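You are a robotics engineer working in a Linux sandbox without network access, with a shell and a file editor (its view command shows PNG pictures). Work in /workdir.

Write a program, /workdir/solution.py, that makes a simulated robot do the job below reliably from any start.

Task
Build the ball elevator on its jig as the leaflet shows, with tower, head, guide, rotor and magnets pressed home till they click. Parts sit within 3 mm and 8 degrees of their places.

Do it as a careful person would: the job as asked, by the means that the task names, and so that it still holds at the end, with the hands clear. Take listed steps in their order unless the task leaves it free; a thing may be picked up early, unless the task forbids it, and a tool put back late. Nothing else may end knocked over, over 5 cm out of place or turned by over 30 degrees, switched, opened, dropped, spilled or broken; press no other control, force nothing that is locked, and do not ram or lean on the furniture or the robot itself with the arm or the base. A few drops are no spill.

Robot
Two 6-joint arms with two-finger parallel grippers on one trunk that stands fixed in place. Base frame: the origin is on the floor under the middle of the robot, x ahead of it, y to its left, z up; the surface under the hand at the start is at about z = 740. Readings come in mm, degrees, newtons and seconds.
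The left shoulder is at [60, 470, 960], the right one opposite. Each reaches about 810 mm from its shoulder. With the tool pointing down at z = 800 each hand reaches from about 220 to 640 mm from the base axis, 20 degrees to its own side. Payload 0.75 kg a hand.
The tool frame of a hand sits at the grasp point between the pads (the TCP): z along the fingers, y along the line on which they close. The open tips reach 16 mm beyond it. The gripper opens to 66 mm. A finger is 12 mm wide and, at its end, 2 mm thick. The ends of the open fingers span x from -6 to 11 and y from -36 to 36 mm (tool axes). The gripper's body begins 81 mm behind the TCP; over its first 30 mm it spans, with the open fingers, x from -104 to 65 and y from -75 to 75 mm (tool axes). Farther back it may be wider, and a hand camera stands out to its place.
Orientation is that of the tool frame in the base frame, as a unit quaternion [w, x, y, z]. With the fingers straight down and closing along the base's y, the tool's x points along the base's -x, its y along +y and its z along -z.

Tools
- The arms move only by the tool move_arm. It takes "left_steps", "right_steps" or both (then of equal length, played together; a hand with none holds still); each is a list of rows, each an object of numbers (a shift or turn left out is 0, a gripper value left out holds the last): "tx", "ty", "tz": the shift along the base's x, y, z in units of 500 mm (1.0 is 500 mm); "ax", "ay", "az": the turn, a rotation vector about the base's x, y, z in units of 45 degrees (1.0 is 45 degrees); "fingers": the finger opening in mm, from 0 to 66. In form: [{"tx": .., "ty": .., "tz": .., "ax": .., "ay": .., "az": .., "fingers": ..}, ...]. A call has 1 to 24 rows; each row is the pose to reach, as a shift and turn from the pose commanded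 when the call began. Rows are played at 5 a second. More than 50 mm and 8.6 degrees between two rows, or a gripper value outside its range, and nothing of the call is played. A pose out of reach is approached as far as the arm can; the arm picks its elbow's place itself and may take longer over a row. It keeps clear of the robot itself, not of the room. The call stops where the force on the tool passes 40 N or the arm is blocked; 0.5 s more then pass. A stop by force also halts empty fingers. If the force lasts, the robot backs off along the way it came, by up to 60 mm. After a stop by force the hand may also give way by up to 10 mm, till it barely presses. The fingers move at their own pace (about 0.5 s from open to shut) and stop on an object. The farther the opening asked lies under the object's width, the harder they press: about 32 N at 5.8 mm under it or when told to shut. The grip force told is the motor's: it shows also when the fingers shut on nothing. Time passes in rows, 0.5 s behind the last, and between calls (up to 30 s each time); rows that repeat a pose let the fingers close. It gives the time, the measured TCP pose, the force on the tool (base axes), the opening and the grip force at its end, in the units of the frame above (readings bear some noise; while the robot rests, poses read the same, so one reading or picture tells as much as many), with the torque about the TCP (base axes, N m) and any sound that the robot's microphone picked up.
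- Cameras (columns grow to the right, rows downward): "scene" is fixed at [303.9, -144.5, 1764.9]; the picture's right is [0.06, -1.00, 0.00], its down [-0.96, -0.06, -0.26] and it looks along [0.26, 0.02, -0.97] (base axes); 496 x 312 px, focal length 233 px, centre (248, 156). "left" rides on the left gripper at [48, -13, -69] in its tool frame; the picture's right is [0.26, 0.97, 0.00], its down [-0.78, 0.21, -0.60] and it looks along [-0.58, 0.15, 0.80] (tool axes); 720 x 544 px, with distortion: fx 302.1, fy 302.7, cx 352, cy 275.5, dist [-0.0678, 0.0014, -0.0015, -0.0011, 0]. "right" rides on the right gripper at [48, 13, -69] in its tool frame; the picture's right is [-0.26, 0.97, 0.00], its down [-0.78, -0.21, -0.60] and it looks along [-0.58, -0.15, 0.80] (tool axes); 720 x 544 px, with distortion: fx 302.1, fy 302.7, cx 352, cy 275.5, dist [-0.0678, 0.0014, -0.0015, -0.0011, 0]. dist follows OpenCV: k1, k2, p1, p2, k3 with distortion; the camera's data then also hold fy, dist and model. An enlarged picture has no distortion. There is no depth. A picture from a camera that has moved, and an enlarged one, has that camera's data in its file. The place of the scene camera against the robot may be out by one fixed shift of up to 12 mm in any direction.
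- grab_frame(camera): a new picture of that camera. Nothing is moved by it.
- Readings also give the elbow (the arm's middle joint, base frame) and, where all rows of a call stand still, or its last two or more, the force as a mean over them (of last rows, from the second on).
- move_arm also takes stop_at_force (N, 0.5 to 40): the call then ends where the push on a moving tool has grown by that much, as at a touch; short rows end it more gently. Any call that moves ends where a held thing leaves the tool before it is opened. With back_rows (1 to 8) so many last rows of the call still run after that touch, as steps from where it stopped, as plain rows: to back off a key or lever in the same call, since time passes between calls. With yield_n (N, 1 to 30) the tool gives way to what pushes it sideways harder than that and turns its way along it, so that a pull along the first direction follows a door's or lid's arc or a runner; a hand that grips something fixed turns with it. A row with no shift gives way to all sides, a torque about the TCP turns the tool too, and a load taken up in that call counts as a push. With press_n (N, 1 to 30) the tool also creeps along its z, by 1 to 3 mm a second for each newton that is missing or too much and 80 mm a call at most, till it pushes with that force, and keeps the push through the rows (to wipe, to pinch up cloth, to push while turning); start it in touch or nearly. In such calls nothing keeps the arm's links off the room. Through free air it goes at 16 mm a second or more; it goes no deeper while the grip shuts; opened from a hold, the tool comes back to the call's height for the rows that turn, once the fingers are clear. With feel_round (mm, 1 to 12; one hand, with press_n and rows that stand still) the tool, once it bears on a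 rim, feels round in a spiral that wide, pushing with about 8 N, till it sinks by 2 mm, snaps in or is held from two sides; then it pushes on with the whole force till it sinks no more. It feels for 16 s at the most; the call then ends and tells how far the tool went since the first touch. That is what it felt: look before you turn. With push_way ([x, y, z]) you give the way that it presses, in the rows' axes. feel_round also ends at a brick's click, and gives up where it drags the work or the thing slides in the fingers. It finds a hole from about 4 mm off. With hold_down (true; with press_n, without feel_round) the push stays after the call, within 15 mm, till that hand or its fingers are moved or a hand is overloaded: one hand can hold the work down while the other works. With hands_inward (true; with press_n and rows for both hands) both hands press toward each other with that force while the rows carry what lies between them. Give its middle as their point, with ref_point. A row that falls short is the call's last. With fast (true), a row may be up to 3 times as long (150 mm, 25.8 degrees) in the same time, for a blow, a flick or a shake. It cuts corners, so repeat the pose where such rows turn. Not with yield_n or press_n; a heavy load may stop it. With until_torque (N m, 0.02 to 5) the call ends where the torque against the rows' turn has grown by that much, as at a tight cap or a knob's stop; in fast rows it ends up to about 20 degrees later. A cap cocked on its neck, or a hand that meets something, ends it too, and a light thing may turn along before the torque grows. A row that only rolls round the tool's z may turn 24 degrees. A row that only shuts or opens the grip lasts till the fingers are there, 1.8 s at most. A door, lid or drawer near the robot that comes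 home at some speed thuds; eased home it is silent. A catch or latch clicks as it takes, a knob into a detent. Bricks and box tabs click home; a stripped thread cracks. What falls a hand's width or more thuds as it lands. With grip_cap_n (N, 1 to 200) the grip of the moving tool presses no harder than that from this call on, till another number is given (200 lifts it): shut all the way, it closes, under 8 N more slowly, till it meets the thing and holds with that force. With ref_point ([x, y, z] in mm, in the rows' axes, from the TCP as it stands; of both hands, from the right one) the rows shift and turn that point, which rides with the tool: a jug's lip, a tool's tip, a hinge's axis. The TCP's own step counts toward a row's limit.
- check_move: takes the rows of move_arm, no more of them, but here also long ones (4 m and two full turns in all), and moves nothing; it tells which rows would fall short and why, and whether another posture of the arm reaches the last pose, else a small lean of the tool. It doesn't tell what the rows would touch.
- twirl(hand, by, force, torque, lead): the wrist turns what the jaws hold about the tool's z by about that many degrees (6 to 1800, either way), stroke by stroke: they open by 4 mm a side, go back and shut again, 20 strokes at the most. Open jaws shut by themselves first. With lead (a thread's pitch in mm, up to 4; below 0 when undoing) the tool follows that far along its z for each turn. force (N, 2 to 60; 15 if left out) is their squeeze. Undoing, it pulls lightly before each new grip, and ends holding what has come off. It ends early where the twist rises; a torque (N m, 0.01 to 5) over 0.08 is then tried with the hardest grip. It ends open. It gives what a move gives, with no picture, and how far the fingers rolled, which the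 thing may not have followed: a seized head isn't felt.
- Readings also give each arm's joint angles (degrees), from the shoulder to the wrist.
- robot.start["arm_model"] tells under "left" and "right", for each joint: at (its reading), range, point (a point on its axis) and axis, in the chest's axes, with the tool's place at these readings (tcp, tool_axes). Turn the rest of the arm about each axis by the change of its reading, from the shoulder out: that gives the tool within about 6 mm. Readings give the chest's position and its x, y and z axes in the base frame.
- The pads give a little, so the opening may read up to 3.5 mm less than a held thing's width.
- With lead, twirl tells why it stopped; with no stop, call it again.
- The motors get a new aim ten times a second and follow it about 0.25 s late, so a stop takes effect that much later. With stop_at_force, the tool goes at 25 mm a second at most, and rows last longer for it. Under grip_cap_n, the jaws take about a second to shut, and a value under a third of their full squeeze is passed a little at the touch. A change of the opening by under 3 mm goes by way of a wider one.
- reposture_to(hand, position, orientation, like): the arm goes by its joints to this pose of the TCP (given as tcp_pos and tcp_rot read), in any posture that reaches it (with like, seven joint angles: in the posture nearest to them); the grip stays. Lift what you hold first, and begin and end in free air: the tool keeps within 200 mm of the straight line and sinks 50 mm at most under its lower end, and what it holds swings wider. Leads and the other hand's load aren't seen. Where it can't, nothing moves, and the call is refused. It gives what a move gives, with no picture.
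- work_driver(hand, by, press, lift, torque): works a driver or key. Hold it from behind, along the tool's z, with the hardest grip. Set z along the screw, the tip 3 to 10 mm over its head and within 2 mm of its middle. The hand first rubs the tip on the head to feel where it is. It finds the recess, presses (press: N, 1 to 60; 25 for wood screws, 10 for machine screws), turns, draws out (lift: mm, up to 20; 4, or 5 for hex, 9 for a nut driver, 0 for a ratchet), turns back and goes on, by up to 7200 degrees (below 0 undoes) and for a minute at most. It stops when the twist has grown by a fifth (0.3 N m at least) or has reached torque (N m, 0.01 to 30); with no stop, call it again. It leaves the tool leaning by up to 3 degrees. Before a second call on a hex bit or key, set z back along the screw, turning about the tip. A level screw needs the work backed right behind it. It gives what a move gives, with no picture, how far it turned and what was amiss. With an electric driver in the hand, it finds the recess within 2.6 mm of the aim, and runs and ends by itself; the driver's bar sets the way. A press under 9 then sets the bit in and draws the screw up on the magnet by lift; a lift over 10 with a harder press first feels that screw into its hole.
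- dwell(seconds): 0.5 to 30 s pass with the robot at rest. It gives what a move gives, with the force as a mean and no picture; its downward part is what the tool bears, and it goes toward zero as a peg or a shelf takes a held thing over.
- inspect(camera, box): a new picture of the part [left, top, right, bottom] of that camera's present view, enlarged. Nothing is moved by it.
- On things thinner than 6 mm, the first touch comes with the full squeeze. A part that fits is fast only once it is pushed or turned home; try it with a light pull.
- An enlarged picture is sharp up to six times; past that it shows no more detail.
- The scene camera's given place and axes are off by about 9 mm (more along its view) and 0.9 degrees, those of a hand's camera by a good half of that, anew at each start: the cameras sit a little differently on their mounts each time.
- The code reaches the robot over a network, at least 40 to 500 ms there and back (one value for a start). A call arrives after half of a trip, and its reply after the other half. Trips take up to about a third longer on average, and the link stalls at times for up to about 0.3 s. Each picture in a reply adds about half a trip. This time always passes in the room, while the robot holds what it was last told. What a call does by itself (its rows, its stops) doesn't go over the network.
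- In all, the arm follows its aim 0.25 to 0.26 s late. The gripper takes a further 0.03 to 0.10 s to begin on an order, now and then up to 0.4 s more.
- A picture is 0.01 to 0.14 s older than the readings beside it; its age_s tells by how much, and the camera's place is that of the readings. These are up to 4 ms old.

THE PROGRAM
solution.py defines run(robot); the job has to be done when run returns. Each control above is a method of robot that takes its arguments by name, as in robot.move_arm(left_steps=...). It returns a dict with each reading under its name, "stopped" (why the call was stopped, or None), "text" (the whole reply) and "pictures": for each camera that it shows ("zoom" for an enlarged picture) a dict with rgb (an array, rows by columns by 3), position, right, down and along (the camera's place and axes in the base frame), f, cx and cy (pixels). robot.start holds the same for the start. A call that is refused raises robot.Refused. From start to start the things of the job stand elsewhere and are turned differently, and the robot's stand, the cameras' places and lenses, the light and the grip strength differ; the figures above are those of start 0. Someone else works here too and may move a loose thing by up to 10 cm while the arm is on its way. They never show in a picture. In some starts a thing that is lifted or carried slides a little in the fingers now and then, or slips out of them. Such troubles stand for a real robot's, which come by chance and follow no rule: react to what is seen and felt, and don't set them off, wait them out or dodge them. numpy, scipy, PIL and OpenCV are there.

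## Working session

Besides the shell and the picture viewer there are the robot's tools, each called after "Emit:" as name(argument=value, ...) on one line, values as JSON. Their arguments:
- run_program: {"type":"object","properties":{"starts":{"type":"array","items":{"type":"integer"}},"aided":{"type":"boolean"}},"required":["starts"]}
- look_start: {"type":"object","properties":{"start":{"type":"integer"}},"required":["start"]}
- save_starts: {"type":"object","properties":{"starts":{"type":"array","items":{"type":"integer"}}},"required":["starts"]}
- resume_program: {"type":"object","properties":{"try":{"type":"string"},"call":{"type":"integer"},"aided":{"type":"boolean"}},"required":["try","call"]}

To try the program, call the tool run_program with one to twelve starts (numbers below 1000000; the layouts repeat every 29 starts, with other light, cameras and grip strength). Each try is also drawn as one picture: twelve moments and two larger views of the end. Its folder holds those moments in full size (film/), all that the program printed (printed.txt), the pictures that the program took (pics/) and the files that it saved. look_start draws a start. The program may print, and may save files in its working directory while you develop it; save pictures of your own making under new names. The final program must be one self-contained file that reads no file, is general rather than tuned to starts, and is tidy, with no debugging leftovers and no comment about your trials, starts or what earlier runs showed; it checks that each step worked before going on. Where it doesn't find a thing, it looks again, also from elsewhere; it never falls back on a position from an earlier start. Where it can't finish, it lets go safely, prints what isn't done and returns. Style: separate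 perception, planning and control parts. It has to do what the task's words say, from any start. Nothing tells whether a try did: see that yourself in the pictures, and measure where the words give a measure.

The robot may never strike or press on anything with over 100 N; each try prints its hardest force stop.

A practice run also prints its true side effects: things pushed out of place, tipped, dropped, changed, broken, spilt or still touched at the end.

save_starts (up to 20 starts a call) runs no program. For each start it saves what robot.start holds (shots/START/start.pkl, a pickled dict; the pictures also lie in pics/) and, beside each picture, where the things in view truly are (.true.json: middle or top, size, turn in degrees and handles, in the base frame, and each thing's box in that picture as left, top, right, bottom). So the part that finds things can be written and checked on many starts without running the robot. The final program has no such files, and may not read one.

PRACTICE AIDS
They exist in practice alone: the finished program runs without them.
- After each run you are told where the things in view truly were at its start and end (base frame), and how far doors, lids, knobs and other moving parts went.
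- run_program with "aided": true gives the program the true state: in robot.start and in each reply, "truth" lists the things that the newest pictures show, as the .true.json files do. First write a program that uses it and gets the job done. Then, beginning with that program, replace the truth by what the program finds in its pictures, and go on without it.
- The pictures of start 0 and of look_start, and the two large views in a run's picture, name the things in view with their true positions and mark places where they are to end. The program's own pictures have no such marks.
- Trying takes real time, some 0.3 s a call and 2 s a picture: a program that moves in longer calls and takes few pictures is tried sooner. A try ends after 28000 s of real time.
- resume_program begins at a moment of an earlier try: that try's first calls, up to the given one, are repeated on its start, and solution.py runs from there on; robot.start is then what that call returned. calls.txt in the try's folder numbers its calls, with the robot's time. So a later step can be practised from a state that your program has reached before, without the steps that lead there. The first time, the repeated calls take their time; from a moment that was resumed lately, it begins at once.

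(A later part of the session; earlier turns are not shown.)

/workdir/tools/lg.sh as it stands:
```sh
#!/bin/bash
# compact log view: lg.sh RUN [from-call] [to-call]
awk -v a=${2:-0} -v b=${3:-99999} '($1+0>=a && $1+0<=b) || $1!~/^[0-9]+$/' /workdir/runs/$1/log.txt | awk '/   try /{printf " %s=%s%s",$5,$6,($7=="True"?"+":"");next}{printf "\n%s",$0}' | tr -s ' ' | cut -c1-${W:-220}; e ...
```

```bash
cd /workdir && W=150 tools/lg.sh 035_start2 | grep -E "SETBACK|PICK|FED|audit|SET DOWN|PRESS|STEADY|RAKE|SLIDE|Trace|Error|jig at|File" | head -70
```

```text
 164 336 38 SLIDE JIG right [ 400. -110.] 95.77 21
 196 390 40 jig at [423.57 -81.1 ] 23.97
 196 390 42 SLIDE JIG right [400. -95.] 93.97 21
 232 448 44 jig at [423.75 -80.84] 30.75
 232 448 47 SLIDE JIG right [380. -95.] 90.75 21
 269 504 48 jig at [403.84 -85.05] 37.32
 269 504 51 SLIDE JIG right [380. -95.] 87.32 21
 301 554 52 jig at [404.68 -83.11] 43.76
 301 554 54 SLIDE JIG right [400. -95.] 93.76 21
 344 628 57 jig at [400.45 -98.13] 82.89
 344 628 59 PICK foot right [ 0. 0. -1.] [0. 1. 0.] 58.00
 386 684 60 FED foot [ 2.43 -0.32 3.25 -0.07 -2.8 -0.27] 0 0N=0.7/0.9 0N=0.3/1.0 2N=0.4/0.7 4N=0.4/0.5 5N=0.4/0.6
 396 693 61 FED foot [ 0.32 -0.31 0.34 0.18 0.39 -0.18] 0
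 404 713 61 audit 0 foo 87 z0.1 0.4/1
 404 713 61 PICK tower right [ 0.64 0. -0.77] [0. 1. 0.] 42
 444 758 63 FED tower [-0.35 -0.06 0.07 0.15 0.02 -0.14] 1
 451 773 63 audit 1 foo 87 z-0.1 0.4/1 tow 84 z0.3 0.3/0
 451 773 63 PICK cover right [1. 0. 0.] [0. 1. 0.] 25.90
 463 790 64 SET DOWN [ 398.82 -300.27 746.28]
 479 818 65 PICK cover right [ 0.87 0. -0.5 ] [ 0. -1. 0.] 25.90
 522 872 67 FED cover [ 0.11 -0.08 -0.01 -0.06 -0.07 -0.06] 1
 529 888 67 audit 1 cov 98 z-0.1 0.1/1 foo 88 z-0.1 0.4/1 tow 85 z0.3 0.3/1
 529 888 67 PICK motor right [ 0.17 0. -0.98] [0. 1. 0.] 16.00
 566 936 69 FED motor [ 0.26 -1.62 7.82 -0.56 -0.5 -0.01] 1
 585 954 70 FED motor [ 0.25 -1.46 7.94 -0.08 -0.3 -0.08] 1
 603 970 71 FED motor [ 0.27 -1.38 8.35 -0.08 -0.4 0.17] 1
 621 987 72 FED motor [ 0.22 -0.97 8.15 0.22 -0.15 0.11] 1
 638 1002 73 FED motor [ 0.24 -0.72 7.96 0.27 -0.14 0.2 ] 1
 662 1025 75 FED motor [ 0.21 -2.15 7.91 -1.61 -0.7 -0.56] 1
 685 1047 76 FED motor [ 0.3 -0.64 7.82 0.03 -0.02 0.28] 1
 687 1053 76 SETBACK the motor didn't go in
 699 1079 77 jig at [400.21 -97.99] 82.86
 705 1094 77 audit 1 cov 94 z0.0 0.7/3 foo 83 z-0.0 0.5/1 tow 79 z0.2 0.2/0
 730 1119 79 FED motor [ 0.3 -0.73 7.84 -0.89 -0.32 0.02] 1
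 750 1138 81 FED motor [ 0.38 -1.59 8.12 -0.1 -0.31 0.23] 1
 778 1167 82 FED motor [ 0.3 -0.24 -0.17 0.63 -0.17 0.55] 1
 784 1178 83 audit 1 mot 72 z-0.2 1.0/0 cov 98 z-0.1 0.6/2 foo 88 z0.5 0.6/1 tow 82 z0.0 0.2/0
 784 1178 83 PICK head right [ 0. 0. -1.] [0. 1. 0.] 40.15
 834 1239 87 FED head [ -1.87 7.11 -25.31 3.46 -1.61 -0.07] 0 0N=-28.9/4.7
 840 1245 89 FED head [ -3.64 1.02 -29.56 -4.7 1.89 -2.27] 0 0N=-34.4/4.6
 846 1250 90 FED head [ 3.14 5.9 -33.84 0.89 -2.09 1.79] 0
 853 1268 91 audit 0 mot 19 z2.6 3.0/3 cov 0 z-0.1 0.1/0 foo 86 z0.6 0.6/1 tow 27 z3.0 3.2/0 hea 19 z-35.1 35.1/1
1328 2261 281 PICK tower right [0.94 0. 0.34] [ 0. -1. 0.] 42
1339 2280 281 SET DOWN [ 418.25 -322.95 758.52]
1354 2308 282 PICK tower right [ 0.77 0. -0.64] [0. 1. 0.] 42
1398 2361 284 FED tower [-0.37 0.02 -0.14 -0.17 0.02 -0.03] 1
1405 2380 284 audit 1 foo 89 z-0.1 0.4/1 tow 75 z0.3 0.3/0
1405 2380 285 PICK cover left [ 0.94 0. -0.34] [ 0. -1. 0.] 25.90
1582 2671 312 SETBACK the cover isn't where it was
1594 2697 314 jig at [400.51 -97.89] 82.84
1604 2720 315 audit 1 foo 86 z-0.1 0.5/0 tow 79 z0.2 0.2/0
1720 2900 327 SETBACK the cover can't be found
1732 2927 329 jig at [400.39 -97.97] 82.83
1742 2948 329 audit 1 foo 90 z-0.1 0.4/0 tow 79 z0.2 0.2/0
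1859 3133 343 SETBACK the cover can't be found
1870 3159 345 jig at [400.3 -97.78] 82.80
1880 3180 346 audit 1 foo 88 z-0.1 0.4/0 tow 78 z0.2 0.2/0
1996 3363 361 SETBACK the cover can't be found
2006 3387 365 jig at [400.33 -97.9 ] 82.83
2016 3409 366 audit 1 foo 89 z-0.1 0.4/0 tow 79 z0.2 0.2/0
2133 3595 379 SETBACK the cover can't be found
2144 3620 382 jig at [400.23 -97.87] 82.82
2154 3642 382 audit 1 foo 86 z-0.1 0.4/0 tow 82 z0.1 0.2/0
2271 3828 396 SETBACK the cover can't be found
2283 3856 399 jig at [400.32 -97.8 ] 82.82
2293 3878 400 audit 1 foo 88 z-0.1 0.5/0 tow 76 z0.1 0.1/0
2409 4062 413 SETBACK the cover can't be found
2420 4087 415 jig at [400.26 -97.91] 82.85
2430 4108 416 audit 1 foo 90 z-0.1 0.5/0 tow 77 z0.2 0.2/0
2544 4289 428 SETBACK the cover can't be found
```

```bash
cd /workdir && W=420 tools/lg.sh 035_start2 164 200 | head -12; echo ....; W=420 tools/lg.sh 035_start2 301 344 | head -12; echo ....; W=420 tools/lg.sh 035_start2 529 605 | head -24; echo ....;  W=520 tools/lg.sh 035_start2 784 835 | head -16
```

```text
 164 336 34 poses magnet [0.91 0.34 0.29]
 164 336 34 pinpoint magnet 0.91 [0.2, 0.15] [297.05 -32.37 740. ] rise -1.15
 164 336 36 SAVED 164
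 164 336 38 SLIDE JIG right [ 400. -110.] 95.77 21
 168 344 38 line up 0.99 [-0.3 0.1 0. ] t=0.60
 172 348 38 line up 0.99 [-0.5 0.2 -0.2] 0N=0.2/1.1 0N=-1.0/0.6 0N=-1.1/0.7 2N=-1.2/0.9
 180 360 38 gripped jig 25.40 25.50 [ 0.7 -0.25 -3.13 0.22 0.24 0.16] h=2/3/26/11N h=2/1/28/11N h=1/1/29/10N jig=0.99/1.00 jig=0.91/1.00 jig=0.98/1.00 jig=1.00/1.00 jig=1.00/1.00
 196 390 40 jig at [423.57 -81.1 ] 23.97
 196 390 40 SAVED 196
 196 390 42 SLIDE JIG right [400. -95.] 93.97 21
 200 397 42 line up 0.99 [-0.5 0.3 0.2] 
....
 jig=0.96/1.00
 301 554 52 jig at [404.68 -83.11] 43.76
 301 554 52 SAVED 301
 301 554 54 SLIDE JIG right [400. -95.] 93.76 21
 306 565 54 line up 0.99 [-0.7 0.1 -0. ] 
 309 568 54 line up 0.99 [-0.8 0.4 -0.1] t=0.90 0N=0.8/1.7 0N=-0.7/0.6 0N=-0.8/0.7 2N=-0.8/0.7
 318 580 54 gripped jig 25.40 25.50 [ 0.66 0.88 -2.79 -0.43 0.5 -0.07] h=1/2/26/13N h=1/1/26/10N h=1/1/26/12N h=1/1/26/11N h=2/1/27/8N h=2/0/27/11N h=2/1/27/8N h=3/0/28/10N h=3/0/28/7N h=3/0/28/10N h=3/1/28/16N h=3/1/28/11N jig=0.99/1.00 jig=0.99/1.00 jig=0.97/1.00 jig=0.99/0.97 jig=0.99/0.98
 344 628 57 jig at [400.45 -98.13] 82.89
 344 628 57 SAVED 344
 344 628 59 SAVED 344
 344 628 59 route foot 1.52 0.55 0.98 best [ inf 0.54] [2.47 0.98]
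 344 628 59 PICK foot right [ 0. 0. -1.] [0. 1. 0.] 58.00
....

 529 888 67 audit 1 cov 98 z-0.1 0.1/1 foo 88 z-0.1 0.4/1 tow 85 z0.3 0.3/1
 529 888 67 SAVED 529
 529 888 67 route motor 1.48 0.53 0.95 best [ inf 0.51] [2.12 0.91]
 529 888 67 PICK motor right [ 0.17 0. -0.98] [0. 1. 0.] 16.00
 532 896 67 glance motor 0.80 [-0.49 0.35 -0.33] 0.31 t=0.70
 535 899 67 glance motor 0.82 [ 0.06 -0.28 0.24] 0.28
 538 904 67 gripped motor 14.80 16.00 [ 0.27 0.87 -0.13 -0.18 0.18 0.16]
 540 906 67 hold motor 0.85 14.80 [-1. 0.21 0.09 0.52 0.35 -0.04]
 543 914 68 hold motor 0.89 14.80 [-0.06 -0.01 0.17 0.09 -0.04 -0.02]
 545 914 68 line up 0.89 [0.1 0.2 0.2] [ 0.1 -0. -0.1 0. -0.1 0. ] mo0=77 mo1=80
 548 921 68 hold motor 0.89 14.80 [ 0.03 -0. -0.06 -0.1 0.11 0.02]
 551 921 68 line up 0.91 [-0.4 0.4 0. ] [-0.7 0.1 0.9 0. 0.5 -0.1] mo0=71 mo1=81 mo2=64 t=3.80 t=1.80 t=2.20 t=0.70 e=[-0.5,-0.8,-0.4] e=[-0.4,-0.9,-0.4] e=[-0.3,-1.2,-0.5] 0N=7.7/1.7 2N=7.6/1.7 4N=7.7/1.6
 563 936 69 hold motor 0.87 14.80 [-0.53 -0.09 0.89 0.03 -0.39 -0.07]
 566 936 69 line up 0.90 [-0.9 0.7 0.1] [-0.7 0.1 0.8 0.2 0.4 0. ] mo0=76 mo1=82 mo2=71
 566 936 69 FED motor [ 0.26 -1.62 7.82 -0.56 -0.5 -0.01] 1
 568 940 69 hold motor 0.88 14.80 [-0.51 -0.13 0.86 0.22 -0.42 -0.02]
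 571 940 69 line up 0.90 [-0.8 0.3 0. ] [-0.7 0.1 0.9 0.3 0.4 0. ] mo0=76 mo1=83 mo2=68 t=2.20 t=2.30 t=0.70 e=[-0.4,-0.4,-0.2] e=[-0.3,-0.5,-0.2] e=[-0.2,-0.8,-0.3] 0N=7.7/0.6 2N=7.7/0.6 4N=7.6/0.7
 582 954 70 hold motor 0.88 14.80 [-0.56 -0.11 0.92 0.2 -0.37 -0.02]
 585 954 70 line up 0.90 [-0.4 0.2 0.2] [-0.7 0.1 0.8 0.2 0.3 0. ] mo0=77 mo1=82 mo2=69
 585 954 70 FED motor [ 0.25 -1.46 7.94 -0.08 -0.3 -0.08] 1
 587 958 70 hold motor 0.88 14.80 [-0.51 -0.12 0.87 0.25 -0.38 -0.03]
 590 958 71 line up 0.91 [-0.6 0.5 0. ] [-0.8 0.2 0.9 0.3 0.5 0. ] mo0=73 mo1=80 mo2=63 t=1.00 t=0.60 e=[-0.1,-0.3,-0.3] e=[0.1,-0.5,-0.3] e=[-0.1,-0.4,-0.3] 0N=7.7/0.7 2N=7.7/0.7 4N=7.5/0.7
 600 970 71 hold motor 0.85 14.80 [-0.58 -0.14 0.96 0.24 -0.43 -0.04]
....

 784 1178 83 audit 1 mot 72 z-0.2 1.0/0 cov 98 z-0.1 0.6/2 foo 88 z0.5 0.6/1 tow 82 z0.0 0.2/0
 784 1178 83 SAVED 784
 784 1178 83 route head 1.33 0.78 0.55 best [ inf 0.62] [0.82 0.5 ]
 784 1178 83 PICK head right [ 0. 0. -1.] [0. 1. 0.] 40.15
 787 1184 83 glance head 0.90 [-0.4 0.23 0.06] 0.98 t=0.30
 790 1188 83 glance head 0.87 [ 0.14 -0.08 -0.1 ] 0.59 t=0.70
 794 1194 83 gripped head 39.20 40.15 [-0.78 0.07 -0.21 0.01 0.02 -0.1 ]
 796 1196 83 hold head 0.86 39.20 [ 0.2 0.35 -0.17 0.34 -0.04 -0.09]
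 798 1200 84 hold head 0.72 39.20 [-0.07 -0.01 0.08 0.12 0.12 0.06]
 800 1200 85 line up 0.86 [-1.7 -0.1 0. ] [-1.1 1.1 0.2 1.1 1. 0.4] he0=63 he1=65
 803 1209 85 hold head 0.82 39.20 [-0.28 -0.11 0.34 1.1 -0.97 0.37]
 806 1209 86 line up 0.82 [-1.1 -0.1 0.2] [-0. 0. 0.1 0.1 -0. -0. ] he0=69 he1=80 he2=81 t=4.30 t=3.60 t=4.00 t=3.60 t=3.60 t=3.60 t=3.10 t=3.10 t=2.50 t=2.70 >>=POP e=[2.7,-1.6,5.1] e=[2.4,-1.7,4.5] e=[3.4,-2.1,4.5] 0N=11.8/4.0 2N=7.6/1.7 1N=7.2/2.2 3N=7.0/2.3 6N=6.7/2.2 9N=6.6/3.5 13N=6.5/3.0 15N=5.7/4.0 15N=-1.5/4.6 14N=-21.8/7.3
 831 1239 87 hold head 0.32 39.40 [ -4.4 -0.07 2.26 -2.11 -18.03 -0.42]
 834 1239 87 line up 0.81 [-1.4 0.9 -0.3] [ 3.2 2.7 -2.9 2.4 -4. 1.5] he0=26 he1=30 co2=0 to2=29 he2=3
 834 1239 87 FED head [ -1.87 7.11 -25.31 3.46 -1.61 -0.07] 0 0N=-28.9/4.7
```

```bash
cd /workdir && cat src/20_shapes.py; cat tools/show.py; python3 tools/show.py 035_start5 hold 790 885 4 400
```

```text
# ======================================================================================================
# The kit and the fingers (a part's front is its -x, its top its +z, as it sits in the elevator)
# ======================================================================================================

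TABLE = 740.0
MIDDLE = np.array([460, -60, TABLE])
TRAY_FLOOR = 4.0
ROTOR_ARM = 47.2


def tenon(outline, depth, chamfer):
    outline = np.asarray(outline, float)
    return np.vstack([prism(outline, chamfer - depth, 0),
                      prism(outline - chamfer * np.sign(outline - outline.mean(0)), -depth, 0)])


def oblong(x0, x1, y0, y1):
    return list(itertools.product((x0, x1), (y0, y1)))


def jig_shape():
    pocket = mirrored([(-45.55, 14.2), (-30.25, 29.5), (40.3, 29.5), (45.55, 24.2)])
    return Shape(carved([prism(rounded(-75, 75, -55, 55, 7.5), 2.5, 14)], prism(pocket, 9, 20)), "blue", 2.0)


def foot_shape():
    body = np.vstack([prism(mirrored([(-45, 14), (-30, 29), (40, 29), (45, 24)]), 1.45, 14),
                      prism(mirrored([(-43.5, 13.4), (-29.4, 27.5), (39.4, 27.5), (43.5, 23.4)]), 0, 0)])
    socket = prism(mirrored([(11.3, 14.3), (31.8, 10.2)]), 5.1, 20)
    ramp = prism([(-22.15, 12.5), (8.3, 10.15), (8.3, 20), (-22.15, 20)], -16.25, -1.75, 0)
    groove = np.vstack([prism(circle(8, (0, 19.75)), -45.1, -45.1, 0), prism(circle(8, (0, 18.5)), -16, -16, 0)])
    return Shape(carved([body], socket, ramp, groove), "plain", 1.3)


def tower_shape():
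    arch = np.vstack([circle(6.9, (0, 29.35)), [(-6.9, 5.65), (6.9, 5.65)]])
    body = carved([prism(rounded(-14.52, 14.52, -21, 21, 1.4), 0, 62.3)],
                  box(-20, 20, -8.27, 8.27, 54.3, 80), box(-11.87, 20, -10.27, 10.27, 54.3, 80),
                  box(8.97, 12.23, -13.25, 13.25, 42.5, 80), box(8.97, 20, -8, 8, 42.5, 80),
                  box(-11.25, 5.25, 13.1, 18.15, 54.5, 80), box(-8.72, 2.72, -18.15, -13.1, 54.5, 80),
                  prism(arch, -20, 20, 0))
    return Shape(body + [tenon(mirrored([(-10, 14), (10, 10.05)]), 9.3, 1.15)])


def head_shape():
    waist = box(-11.45, 11.45, -13.15, 13.5, 28.6, 28.6)
    legs = carved([np.vstack([box(-11.45, 11.45, -21, 21, 0, 11.9), waist])], box(-20, 20, -10.5, 10.5, -1, 8.4))
    top = carved([np.vstack([waist, box(-21.45, 15.05, -16.05, 24.1, 47, 56.8)])],
                 prism(mirrored([(-17.28, 4.28), (-0.76, 3.02)]) + (0, 15.6), 48.6, 80),
                 prism(circle(8.23, (0, 62.36)), -40, 40, 0))
    tenons = [tenon(oblong(-8, 8, 13.35, 17.9), 8, 0.95), tenon(oblong(-5.45, 5.45, -17.9, -13.35), 8, 0.95)]
    return Shape(legs + top + tenons)


def cover_shape():
    plate = np.vstack([box(0, 2.65, -12.95, 12.95, 0.9, 34), box(0.9, 1.75, -11.9, 11.9, 0, 0)])
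    return Shape([plate, box(0, 9.4, -12.95, 12.95, 23.45, 34)], "green", 0.8)


def guide_shape():
    outer = [(-12.5, 3.93), (-19.95, 0.61), (-25.06, -4.96), (-28.73, -12.54), (-30.79, -20.41), (-31.17, -26.75)]
    inner = [(-12.5, -5.5), (-14.02, -7.97), (-17.07, -9.35), (-19.68, -14.08), (-24.6, -23.57), (-26.24, -28.49)]
    wall = [prism(outer[i:i + 2] + inner[i:i + 2], 0, 13.2) for i in range(5)]
    peg = tenon(mirrored([(-8.1, 3.97), (8.1, 2.83)]), 8.1, 1.0)
    return Shape(wall + [box(-13.15, 10, -7.45, 5.85, 0, 13.2), peg], "green", 0.8)


def motor_shape():
    can = prism(circle(10.26), 13.77, 30.64, 0)
    can = clipped(clipped(can, np.array([0, 0, 1, -8.08])), np.array([0, 0, -1, -8.08]))
    cap = prism(oblong(-6.35, 6.35, -8.2, 8.2) + oblong(-10.04, 10.04, -3.1, 3.1), 30.64, 34, 0)
    plates = [prism(rounded(-8.2, 8.2, -8.2, 8.2, 0.8), x, x + 1.08, 0) for x in (0, 6.15, 12.69)]
    shaft = np.vstack([prism(circle(2.05), -9.8, 0, 0), prism(circle(1.0), -10.5, 0, 0)])
    pieces = [can, cap, shaft, prism(circle(4.14), -1.02, 0, 0), box(0, 13.77, -7.3, 7.3, -6.4, 6.4)] + plates
    return Shape([0.98 * piece for piece in pieces], "plain", 0.8)


def rotor_shape():
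    """The rotor lies on its back, with the knob along +z."""
    ring = carved([prism(circle(7.85, (ROTOR_ARM, 0)), 0, 9.6)], prism(circle(5.1, (ROTOR_ARM, 0)), 2.95, 20))
    arm = ring + [box(0, ROTOR_ARM - 6, -4.83, 4.83, 0, 9.6)]
    arms = [apply(turn(Z * angle), piece) for angle in (0, 120, 240) for piece in arm]
    return Shape(arms + [prism(circle(10.85), 0, 9.6), prism(circle(7.78), 9.6, 22.5)], "green", 1.2)


def tray_shape(holders):
    rim = carved([prism(rounded(-110, 110, -110, 110, 6), 0, 10)], prism(rounded(-107, 107, -107, 107, 3), 4, 20))
    return Shape(rim + holders, "plain", 3.0)


RINGS = [(-80, 72), (-40, 72), (0, 72)]
SHAPES = {
    "jig": jig_shape(), "foot": foot_shape(), "tower": tower_shape(), "cover": cover_shape(),
    "motor": motor_shape(), "head": head_shape(), "guide": guide_shape(), "rotor": rotor_shape(),
    "magnet": Shape([np.vstack([prism(circle(5), 0.7, 14.3), prism(circle(4.3), 0, 15)])], "plain", 0.8),
    "leaflet": Shape([prism([(-96, 0), (96, 0), (38, 265)], -210, 210, 1)], "plain", 6.0),
    "table": Shape([box(-400, 400, -625, 625, -25, 0)], "plain", 20.0),
    "dark tray": tray_shape([box(64, 77, 35.5, 73, 4, 19)]),
    "white tray": tray_shape([prism(rounded(24, 86, 38, 90, 4), 4, 13)] + [prism(circle(9, c, 12), 4, 9) for c in RINGS]),
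}
PARTS = ("foot", "tower", "cover", "motor", "head", "guide", "rotor", "magnet", "magnet", "magnet")
LEVEL = ("rotor", "magnet")   # these go in level, while the other hand steadies the elevator

# How each part joins the elevator: what it goes into and at which pose, how deep it goes along its own -z, the point
# that goes in first, the push (N) that it needs at most, whether it clicks, and its play (mm, degrees) once it is in.
Join = namedtuple("Join", "host seat depth nose force clicks play")
JOINS = {
    "foot": Join("jig", shift(z=9), 5, (0, 0, 0), 4, False, (0.4, 0.4, 0.2, 0.4, 0.3, 0.5)),
    "tower": Join("foot", shift(21.55, 0, 15), 8.3, (0, 0, -9), 9, True, (0.2, 0.2, 0.3, 0.4, 0.4, 0.6)),
    "cover": Join("tower", shift(9.35, 0, 42.45), 19.8, (1.3, 0, 0), 4, False, (0.3, 0.3, 0.2, 0.5, 0.8, 0.5)),
    "motor": Join("tower", shift(-23.9, 0, 62.3), 8, (18, 0, -8), 4, False, (0.6, 0.3, 0.3, 0.6, 1.5, 0.8)),
    "head": Join("tower", shift(-3, 0, 62.6), 7.7, (0, 0, -8), 15, True, (0.2, 0.2, 0.4, 0.5, 0.6, 0.5)),
    "guide": Join("head", shift(-8.8, 15.8, 56.8), 8.1, (0, 0, -8.1), 9, True, (0.3, 0.3, 0.3, 1, 1, 1)),
    "rotor": Join("motor", pose((-1.3, 0, 0), axes_from(-X, -Y)), 9, (0, 0, 0), 6, True, (0.2, 0.2, 0.5, 0.5, 0.5, 3)),
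    "magnet": Join("rotor", shift(ROTOR_ARM, 0, 2.95), 6.65, (0, 0, 0), 6, True, (0.2, 0.2, 0.5, 1.5, 1.5, 1)),
}
USUAL_RESTS = {"cover": 5, "guide": 12, "magnet": 2}


def twins(kind):
    """The turns that leave a part as it looks."""
    if kind == "rotor":
        return [turn(Z * angle) for angle in (0, 120, 240)]
    return [np.eye(4)] + [turn(X * 180)] * (kind == "motor") + [turn_about((0, 0, 7.5), X * 180)] * (kind == "magnet")


FINGER_END = np.vstack([box(-1.23, 8.66, 0, 1.69, 15.26, 15.26), box(-17.58, 17.81, 4.59, 21.62, -30, -30)])
FINGER_BACK = [np.vstack([box(-16, 15.5, 3.2, 17.5, -24, -24), box(-24, 27, 4, 26, -42, -50), box(-21, 20, 5, 26, -58, -58)]),
               box(-21, 19, 0, 24, -81, -56)]
HAND_BODY = Shape([box(-20, 16, -74, 74, -103, -78), box(-28, 26, -28, 28, -230, -100), box(-110, -28, -22, 22, -138, -96),
                   box(16, 70, -26, 26, -100, -68)], "black")
PAD = np.array([3.7, 0, 13.5])
WIDE_OPEN = 66.0


@lru_cache(maxsize=32)
def finger_shape(opening, whole=True):
    """Both fingers in the tool frame; without their back parts, they keep only the edges that are exact."""
    pieces = [FINGER_END] + FINGER_BACK * whole
    shape = Shape([(piece + Y * opening / 2) * (1, side, 1) for piece in pieces for side in (1, -1)], "black", 0.7)
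    if not whole:
        shape.edges = tuple(a[shape.edges[0][:, 2] > -18] for a in shape.edges)
    return shape

# show.py RUN tags from to [cols] [size] [raw]
import sys
exec(open('/workdir/tools/dev.py').read())
a=sys.argv
D=kept(a[1]);ks=[k for k in D['kept'] if int(a[3])<=k['call']<=int(a[4]) and k['tag'] in a[2].split(',')]
print([(k['tag'],k['call'],k['hand']) for k in ks])
cols=int(a[5]) if len(a)>5 else 3;size=int(a[6]) if len(a)>6 else 480
if os.path.exists('/workdir/tmp/a.png'): os.remove('/workdir/tmp/a.png')
mont([draw(kview(k),[] if len(a)>7 else kbodies(k),kbodies(k),crop=False,size=size) for k in ks],'/workdir/tmp/a.png',cols)
[('hold', 793, 'left'), ('hold', 809, 'left'), ('hold', 813, 'left'), ('hold', 830, 'left'), ('hold', 834, 'left'), ('hold', 853, 'left'), ('hold', 870, 'left'), ('hold', 882, 'left')]
```

View /workdir/tmp/a.png

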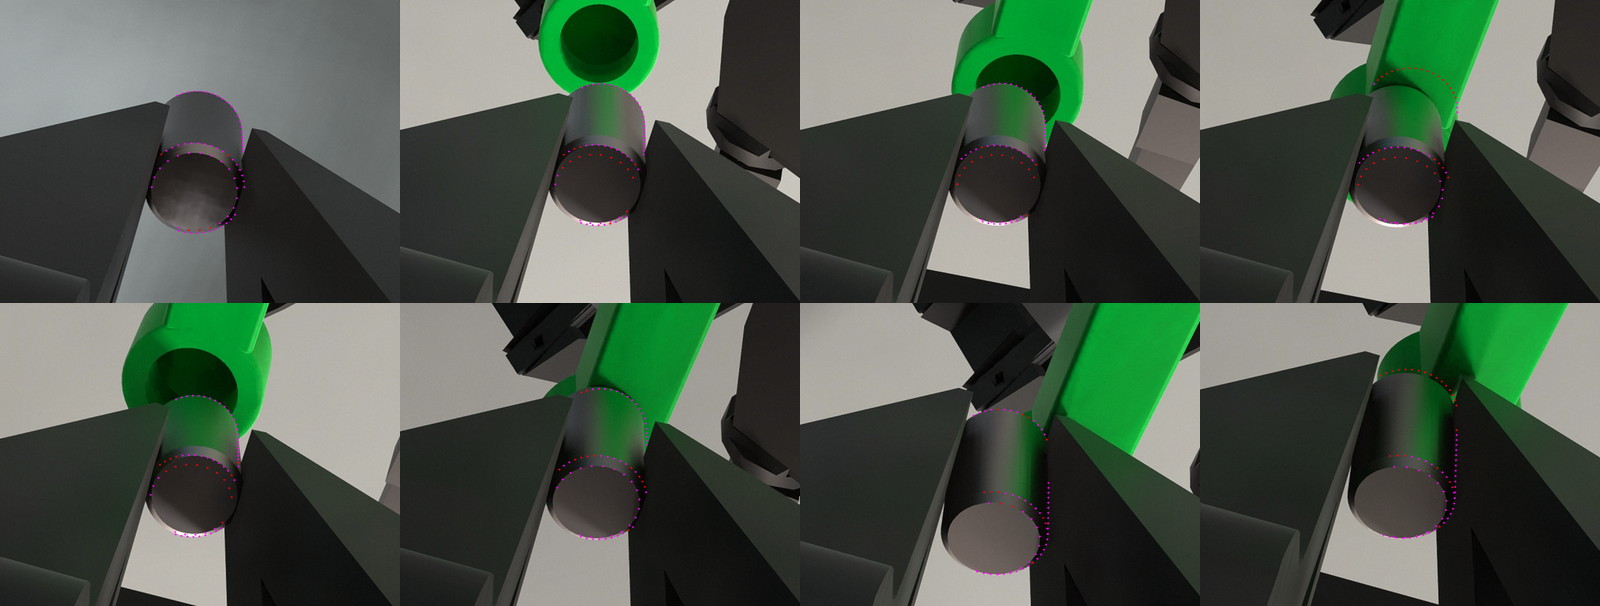

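```bash
cd /workdir && python3 tools/show.py 035_start2 hold,line 796 835 4 480; awk '$1>=803 && $1<=832' runs/035_start2/log.txt | cut -c1-110 | head -40
```

```text
[('hold', 796, 'right'), ('hold', 798, 'right'), ('line', 800, 'right'), ('line', 800, 'right'), ('hold', 803, 'right'), ('line', 806, 'right'), ('line', 806, 'right'), ('line', 806, 'left'), ('hold', 831, 'right'), ('line', 834, 'right'), ('line', 834, 'right'), ('line', 834, 'left')]
 803  1209   85    hold head 0.82 39.20 [-0.28 -0.11  0.34  1.1  -0.97  0.37]
 806  1209   86    line up 0.82 [-1.1 -0.1  0.2] [-0.   0.   0.1  0.1 -0.  -0. ] he0=69 he1=80 he2=81
 807  1212   86    try t 4.30
 808  1213   86    try t 3.60
 809  1214   86    try t 4.00
 810  1215   86    try t 3.60
 811  1217   86    try t 3.60
 812  1218   86    try t 3.60
 813  1219   86    try t 3.10
 814  1220   86    try t 3.10
 815  1221   86    try t 2.50
 816  1222   86    try t 2.70
 817  1224   86    try >> POP
 817  1224   86    try e [2.7,-1.6,5.1]
 818  1225   86    try e [2.4,-1.7,4.5]
 819  1226   86    try e [3.4,-2.1,4.5]
 820  1227   86    try 0N 11.8/4.0
 821  1228   86    try 2N 7.6/1.7
 822  1230   86    try 1N 7.2/2.2
 823  1231   86    try 3N 7.0/2.3
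 824  1232   86    try 6N 6.7/2.2
 825  1233   86    try 9N 6.6/3.5
 826  1234   86    try 13N 6.5/3.0
 827  1236   86    try 15N 5.7/4.0
 828  1237   86    try 15N -1.5/4.6
 829  1238   86    try 14N -21.8/7.3
 831  1239   87    hold head 0.32 39.40 [ -4.4   -0.07   2.26  -2.11 -18.03  -0.42]
```

View /workdir/tmp/a.png

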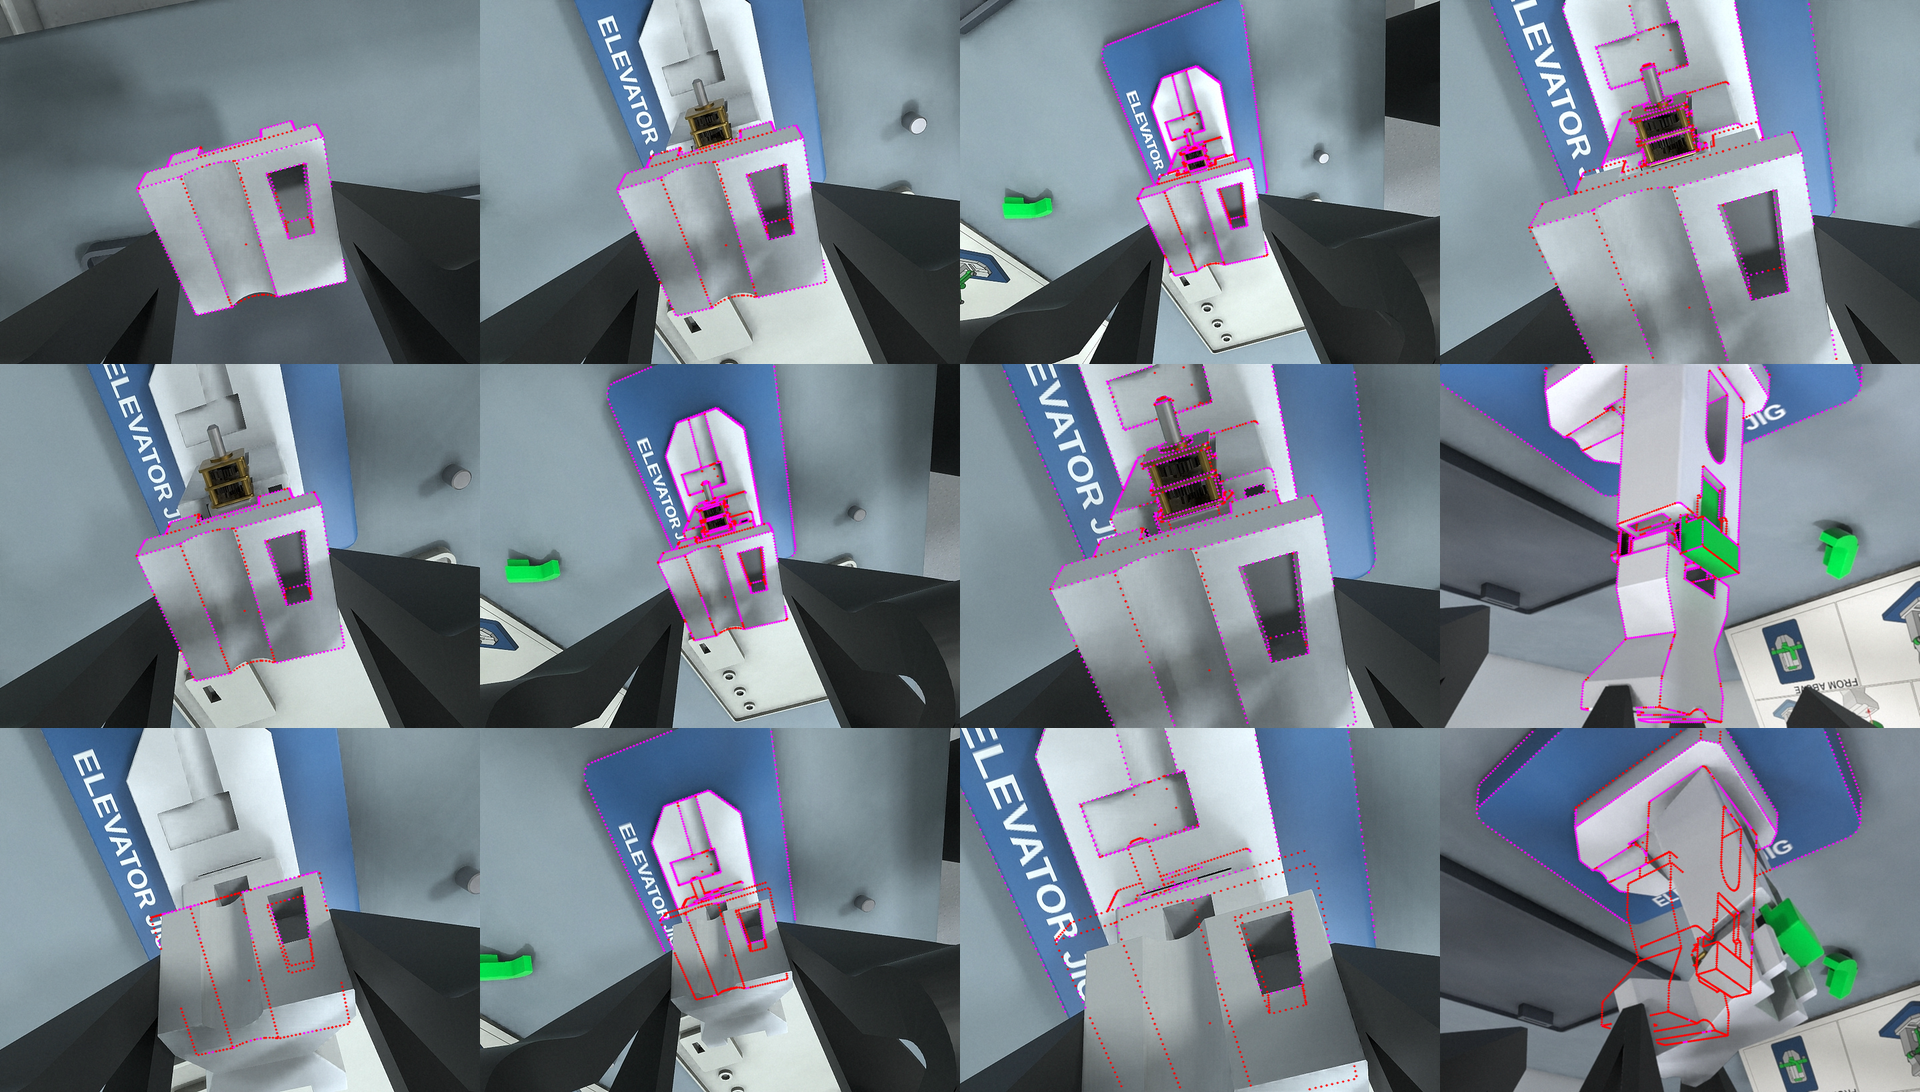

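```bash
cd /workdir && cat src/30_vision.py
```

```text
# ======================================================================================================
# Perception: fitting shapes to the edges in pictures
# ======================================================================================================

class Body:
    """Something with a pose, and mostly a shape. One that is mounted on another moves with it."""

    def __init__(self, T, shape=None, on=None):
        self.local, self.shape, self.on = np.array(T, float), shape, on

    @property
    def T(self):
        return self.local if self.on is None else self.on.T @ self.local

    @property
    def centre(self):
        return apply(self.T, self.shape.centre)

    @property
    def pieces(self):
        T = self.T
        return [apply(T, piece) for piece in self.shape.pieces]

    def chain(self):
        return [self] + ([] if self.on is None else self.on.chain())

    def distance(self, points):
        return self.shape.distance(apply(inverse(self.T), points))

    def hides(self, points, eye, margin):
        back = inverse(self.T)
        points, eye = apply(back, points), apply(back, eye)
        off_line = norm(np.cross(unit(points - eye), self.shape.centre - eye), axis=1)
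        hidden = off_line < self.shape.radius + margin
        if hidden.any():
            hidden[hidden] = self.shape.blocks(points[hidden], eye, margin)
        return hidden


class View:
    """A picture without distortion, and the camera (a Body: x right, y down, z along) that took it."""

    def __init__(self, picture, camera, limb=None, reading=None, screens=()):
        """The limb carried the camera and read these joint angles; the screens are the robot's parts in the way."""
        self.rgb, self.f, self.camera = np.ascontiguousarray(picture["rgb"]), float(picture["f"]), camera
        self.limb, self.reading, self.screens = limb, reading, list(screens)
        self.middle = np.array([picture["cx"], picture["cy"]], float) - 0.5
        self.size = np.array(self.rgb.shape[1::-1])
        self.layers = {}

    @property
    def eye(self):
        return self.camera.T[:3, 3]

    def through(self, camera):
        """The same picture, taken to come from another camera."""
        return View(dict(rgb=self.rgb, f=self.f, cx=self.middle[0] + 0.5, cy=self.middle[1] + 0.5), camera)

    def project(self, points):
        local = apply(inverse(self.camera.T), points)
        return self.middle + self.f * local[..., :2] / np.maximum(local[..., 2:], 1.0)

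    def shows(self, pixels, border=3):
        return ((pixels > border) & (pixels < self.size - 1 - border)).all(-1)

    def rays(self, pixels):
        flat = (np.asarray(pixels, float) - self.middle) / self.f
        return unit(np.insert(flat, 2, 1, axis=-1)) @ self.camera.T[:3, :3].T

    def on_level(self, pixels, z):
        rays = self.rays(pixels)
        return self.eye + rays * (z - self.eye[2]) / np.minimum(rays[..., 2:], -0.02)

    def tint(self, colour):
        """How surely each pixel has this colour, from 0 to 1."""
        if colour not in self.layers:
            r, g, b = cv2.split(cv2.GaussianBlur(self.rgb, (0, 0), 0.7).astype(np.float32))
            if colour == "green":
                tint = (g - np.maximum(r, b) - 4) / (g + 15) * 3.2 - 0.2
            elif colour == "blue":
                tint = np.minimum((b - r - 3) / (b + 15) * 4 - 1.0, (b - g) / (b + 15) * 8 - 0.4)
            else:
                tint = np.minimum((np.minimum(r, 1.3 * g) - b - 4) / (r + 15) * 4 - 0.8, (r - g + 6) / 8)
            self.layers[colour] = np.clip(tint, 0, 1)
        return self.layers[colour]

    def slopes(self, level):
        """The colour gradients along the columns and rows, in the picture made 2 ** level times smaller."""
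        if level not in self.layers:
            image = self.rgb
            for _ in range(level):
                image = cv2.pyrDown(image)
            image = cv2.GaussianBlur(image.astype(np.float32), (0, 0), 0.6 if level else 0.9)
            self.layers[level] = [cv2.Sobel(image, -1, *order, scale=0.125) for order in ((1, 0), (0, 1))]
        return self.layers[level]

    def cover(self, pieces, grow=0):
        """The pixels that these convex pieces (base frame) cover, and so many more round them."""
        mask = np.zeros(self.size[::-1], np.uint8)
        for piece in pieces:
            if ((piece - self.eye) @ self.camera.T[:3, 2]).max() > 5:
                hull = cv2.convexHull(np.int32(np.rint(np.clip(self.project(piece), -2e4, 2e4))))
                cv2.fillConvexPoly(mask, hull, 1)
        return cv2.dilate(mask, disc(grow)) > 0

    def forget(self):
        self.layers = {}


def disc(radius):
    return cv2.getStructuringElement(cv2.MORPH_ELLIPSE, (2 * round(radius) + 1,) * 2)


def sample(image, pixels):
    pixels = np.asarray(pixels, np.float32)
    return cv2.remap(image, pixels[..., 0], pixels[..., 1], cv2.INTER_LINEAR, borderMode=cv2.BORDER_REPLICATE)


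SWELL = 0.05   # mm by which a whole outline may seem too wide or too narrow
HUES = {"green": np.float32([-0.6, 1, -0.4]), "blue": np.float32([-1, 0.25, 0.55]),
        "black": np.float32([-0.33, -0.33, -0.33])}


class Trace:
    """The edges of one body as one view should show them, and the edges that it does show nearby."""

    def __init__(self, view, body, others=(), most=400):
        self.view, self.body = view, body
        T, eye = body.T, view.eye
        points, ways, outwards, rim = body.shape.outline(apply(inverse(T), eye), most)
        world = apply(T, points)
        self.whole = len(points)
        seen = view.shows(view.project(world)) & (np.abs((unit(world - eye) * (ways @ T[:3, :3].T)).sum(1)) < 0.97)
        for other in view.screens + list(others):
            if other is not body and seen.any():
                margin = 0.8 if other.shape.colour == "black" else -0.05
                seen[seen] = ~other.hides(world[seen] + unit(eye - world[seen]) * 0.4, eye, margin)
        self.points, self.rim, world = points[seen], rim[seen], world[seen]
        self.pixels = view.project(world)
        along = unit(view.project(world + 0.1 * ways[seen] @ T[:3, :3].T) - self.pixels)
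        self.normals = along[:, ::-1] * (1, -1)
        out = view.project(world + 0.1 * outwards[seen] @ T[:3, :3].T) - self.pixels
        self.normals *= np.where((self.normals * out).sum(1) < 0, -1, 1)[:, None]
        self.scale = view.f / max(20.0, (body.centre - eye) @ view.camera.T[:3, 2])

    def __len__(self):
        return len(self.points)

    def search(self, reach):
        """Finds the three clearest edges within reach (pixels) across each point."""
        level = int(np.clip(np.ceil(np.log2(reach / 12)), 0, 3))
        steps = np.arange(-np.ceil(reach / 2 ** level) - 1, np.ceil(reach / 2 ** level) + 2)
        lines = self.pixels[:, None] / 2 ** level + steps[:, None] * self.normals[:, None]
        aside = self.normals[:, None, ::-1] * (1.5, -1.5)
        gx, gy = ((sample(g, lines - aside) + sample(g, lines + aside)) / 2 for g in self.view.slopes(level))
        nx, ny = np.float32(self.normals).T[:, :, None, None]
        across, along = gx * nx + gy * ny, gx * ny - gy * nx
        strength = np.sqrt(np.einsum("ijk,ijk->ij", across, across) / 3)
        askew = np.sqrt(np.einsum("ijk,ijk->ij", along, along) / 3)
        trust = np.ones(len(self))
        hue = HUES.get(self.body.shape.colour)
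        if hue is not None:
            strength[self.rim] = np.maximum(-across[self.rim] @ hue, 0)
            askew[self.rim] = np.abs(along[self.rim] @ hue)
            trust[~self.rim] = 0.6
        left, here, right = strength[:, :-2], strength[:, 1:-1], strength[:, 2:]
        clear = np.maximum(here - 1.5 * askew[:, 1:-1] - 0.5, 0) * (here >= left) * (here > right)
        best = np.argsort(-clear, axis=1)[:, :3]
        left, here, right, clear = (np.take_along_axis(a, best, 1) for a in (left, here, right, clear))
        offsets = (steps[best + 1] + 0.5 * (right - left) / np.maximum(2 * here - left - right, 1e-3)) * 2 ** level
        self.found = (self.pixels * self.normals).sum(1)[:, None] + np.where(clear > 0, offsets, 0)
        halo = (np.abs(best - best[:, :1]) < 5) & (here < 0.25 * here[:, :1])
        self.clarity = clear / (clear + 2.5) * ~halo
        self.trust = trust

    def misses(self, tolerance):
        """For each point the way (pixels) to the edge that suits it best, and how far that edge is believed."""
        now = (self.view.project(apply(self.body.T, self.points)) * self.normals).sum(1)
        misses = self.found - now[:, None]
        belief = self.clarity * np.maximum(1 - (misses / tolerance) ** 2, 0) ** 2
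        best = np.arange(len(self)), belief.argmax(1)
        return misses[best], belief[best]

    def weights(self, reach, share):
        """The misses and their weights in a fit that searched so far (mm) and admits that share of it."""
        miss, belief = self.misses(max(2.0, share * reach * self.scale))
        noise = 0.35 ** 2 + (max(0.05, 0.08 * reach) * self.scale) ** 2
        return miss, belief * self.trust / noise * min(1.0, 40 / len(self))

    def rates(self, body):
        """How fast each point crosses its edge, in pixels, as that body is nudged with it."""
        camera, world = self.view.camera.T, apply(self.body.T, self.points)
        local = apply(inverse(camera), world)
        depth = np.maximum(local[:, 2:], 1.0)
        inward = (self.normals * local[:, :2]).sum(1, keepdims=True) / depth
        T = body.T
        rate = np.hstack([self.normals, -inward]) * self.view.f / depth @ camera[:3, :3].T @ T[:3, :3]
        return np.hstack([rate, np.cross(apply(inverse(T), world), rate) * RAD])

    def support(self, rim_only=False):
        """The share of the points that lie on an edge of the picture."""
        if len(self) < 8:
            return 0.0
        _, belief = self.misses(max(2.0, 0.45 * self.scale))
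        weights = self.rim + 0.0 if rim_only else np.where(self.rim, 1.0, self.trust ** 3)
        return float(np.minimum(2.5 * belief, 1) @ weights / max(weights.sum(), 1))


class Tie:
    """What is known beforehand: a body's pose relative to another (or to the base frame), and how surely."""

    def __init__(self, body, spread, to=None, T=None, axes=None):
        """The spread is (mm, degrees), or six such numbers along and about the axes of a pose riding on the body."""
        self.body, self.to = body, to
        self.T = self.now() if T is None else T
        spread = np.repeat(spread, 3) if len(spread) == 2 else np.asarray(spread)
        self.weights = np.diag(1.0 / spread) @ (np.eye(6) if axes is None else carry_over(axes))

    def now(self):
        return self.body.T if self.to is None else inverse(self.to.T) @ self.body.T

    def rows(self, free):
        J = np.zeros((6, 6 * len(free)))
        for i, body in enumerate(free):
            sign = (body in self.body.chain()) - (self.to is not None and body in self.to.chain())
            if sign:
                J[:, 6 * i:6 * i + 6] = sign * carry_over(inverse(body.T) @ self.body.T)
        return self.weights @ J, self.weights @ difference(self.now(), self.T)


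def fit(pairs, free, ties, reaches, others=(), most=400):
    """Moves the free bodies (cameras too) till the bodies' edges lie on those of the views that they are paired with.

    Each reach (mm) is one round of searching for edges. Gives the last traces and the covariance of the free bodies.
    """
    traces, H = [], np.eye(6 * len(free))
    for reach in reaches:
        traces = [Trace(view, body, others, most) for view, body in pairs]
        used = [trace for trace in traces if len(trace) >= 8]
        for trace in used:
            trace.search(max(3.0, reach * trace.scale))
        for share in (1.3, 0.9, 0.6, 0.45):
            H, pull = 1e-6 * np.eye(6 * len(free)), np.zeros(6 * len(free))
            for i, body in enumerate(free):
                H[6 * i + 5, 6 * i + 5] += 1e6 * (body.shape is SHAPES["magnet"])
            for tie in ties:
                J, miss = tie.rows(free)
                H, pull = H + J.T @ J, pull + J.T @ miss
            for trace in used:
                miss, weights = trace.weights(reach, share)
                J = np.zeros((len(trace), 6 * len(free)))
                for i, body in enumerate(free):
                    sign = (body in trace.body.chain()) - (body in trace.view.camera.chain())
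                    if sign:
                        J[:, 6 * i:6 * i + 6] = sign * trace.rates(body)
                rim = trace.rim * trace.scale
                weighted = (J.T - np.outer(J.T @ (weights * rim), rim) / (weights @ rim ** 2 + SWELL ** -2)) * weights
                H, pull = H + weighted @ J, pull + weighted @ miss
            for body, step in zip(free, np.linalg.solve(H, pull).reshape(-1, 6)):
                body.local = nudged(body.local, step)
    return traces, np.linalg.inv(H)


class Matcher:
    """Slides outlines over a view to find where they fit best, roughly but from far off."""

    BINS = 8

    def __init__(self, view, colour, cell):
        """The cell is the size, in pixels, of the steps of the search."""
        self.view, self.cell, self.signed = view, max(1.0, cell), colour in ("green", "blue")
        image = -80 * view.tint(colour) if self.signed else view.rgb
        image = cv2.resize(image, None, fx=1 / self.cell, fy=1 / self.cell, interpolation=cv2.INTER_AREA)
        image = cv2.GaussianBlur(np.float32(image), (0, 0), 0.7)
        gx, gy = (np.atleast_3d(cv2.Sobel(image, -1, *order, scale=0.125)) for order in ((1, 0), (0, 1)))
        channel = (gx * gx + gy * gy).argmax(-1)[..., None]
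        size, angle = cv2.cartToPolar(*(np.take_along_axis(g, channel, -1)[..., 0] for g in (gx, gy)))
        size = np.maximum(size - 0.7, 0)
        size, self.maps = size / (size + 3), []
        for k in range(self.BINS * (1 + self.signed)):
            match = np.cos(angle - np.float32(k * np.pi / self.BINS))
            match = np.maximum(match, 0) if self.signed else match
            for _ in range(3):
                match *= match
            match *= size
            self.maps.append(0.4 * match + 0.6 * cv2.dilate(match, np.ones((3, 3), np.uint8)))
        self.maps, self.pad = np.array(self.maps), 0

    def scores(self, points, ways):
        """How well edges at these points (any stack of them), running these ways, agree with the picture."""
        pixels = self.view.project(points)
        along = self.view.project(points + ways) - pixels
        bins = np.rint(np.arctan2(-along[..., 0], along[..., 1]) / np.pi * self.BINS).astype(int) % self.BINS
        seen = self.view.shows(pixels, self.cell)
        cells = ((pixels + 0.5) / self.cell * seen[..., None]).astype(int) + self.pad
        return self.maps[bins, cells[..., 1], cells[..., 0]] * seen

    def slide(self, body, reach, others=()):
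        """The best score of the body's outline within reach (mm) across the line of sight, and its pose there."""
        trace = Trace(self.view, body, others, most=70)
        keep = trace.rim if self.signed else np.ones(len(trace), bool)
        if keep.sum() < 8:
            return 0.0, body.T
        span = int(reach * trace.scale / self.cell) + 1
        if span >= self.pad:
            more = span + 2 - self.pad
            self.maps, self.pad = np.pad(self.maps, ((0, 0), (more, more), (more, more))), span + 2
        cells = np.rint((trace.pixels[keep] + 0.5) / self.cell - 0.5).astype(int) + self.pad - span
        angles = np.arctan2(trace.normals[keep, 1], trace.normals[keep, 0])
        bins = np.rint(angles / np.pi * self.BINS).astype(int) % len(self.maps)
        total = np.zeros((2 * span + 1, 2 * span + 1), np.float32)
        for k, (u, v) in zip(bins, cells):
            total += self.maps[k, v:v + 2 * span + 1, u:u + 2 * span + 1]
        _, best, _, place = cv2.minMaxLoc(cv2.GaussianBlur(total, (0, 0), 0.6))
        eye, centre = self.view.eye, body.centre
        ray = self.view.rays(self.view.project(centre) + (np.array(place) - span) * self.cell)
        return best / keep.sum(), pose(eye + ray * norm(centre - eye) - centre) @ body.T
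```

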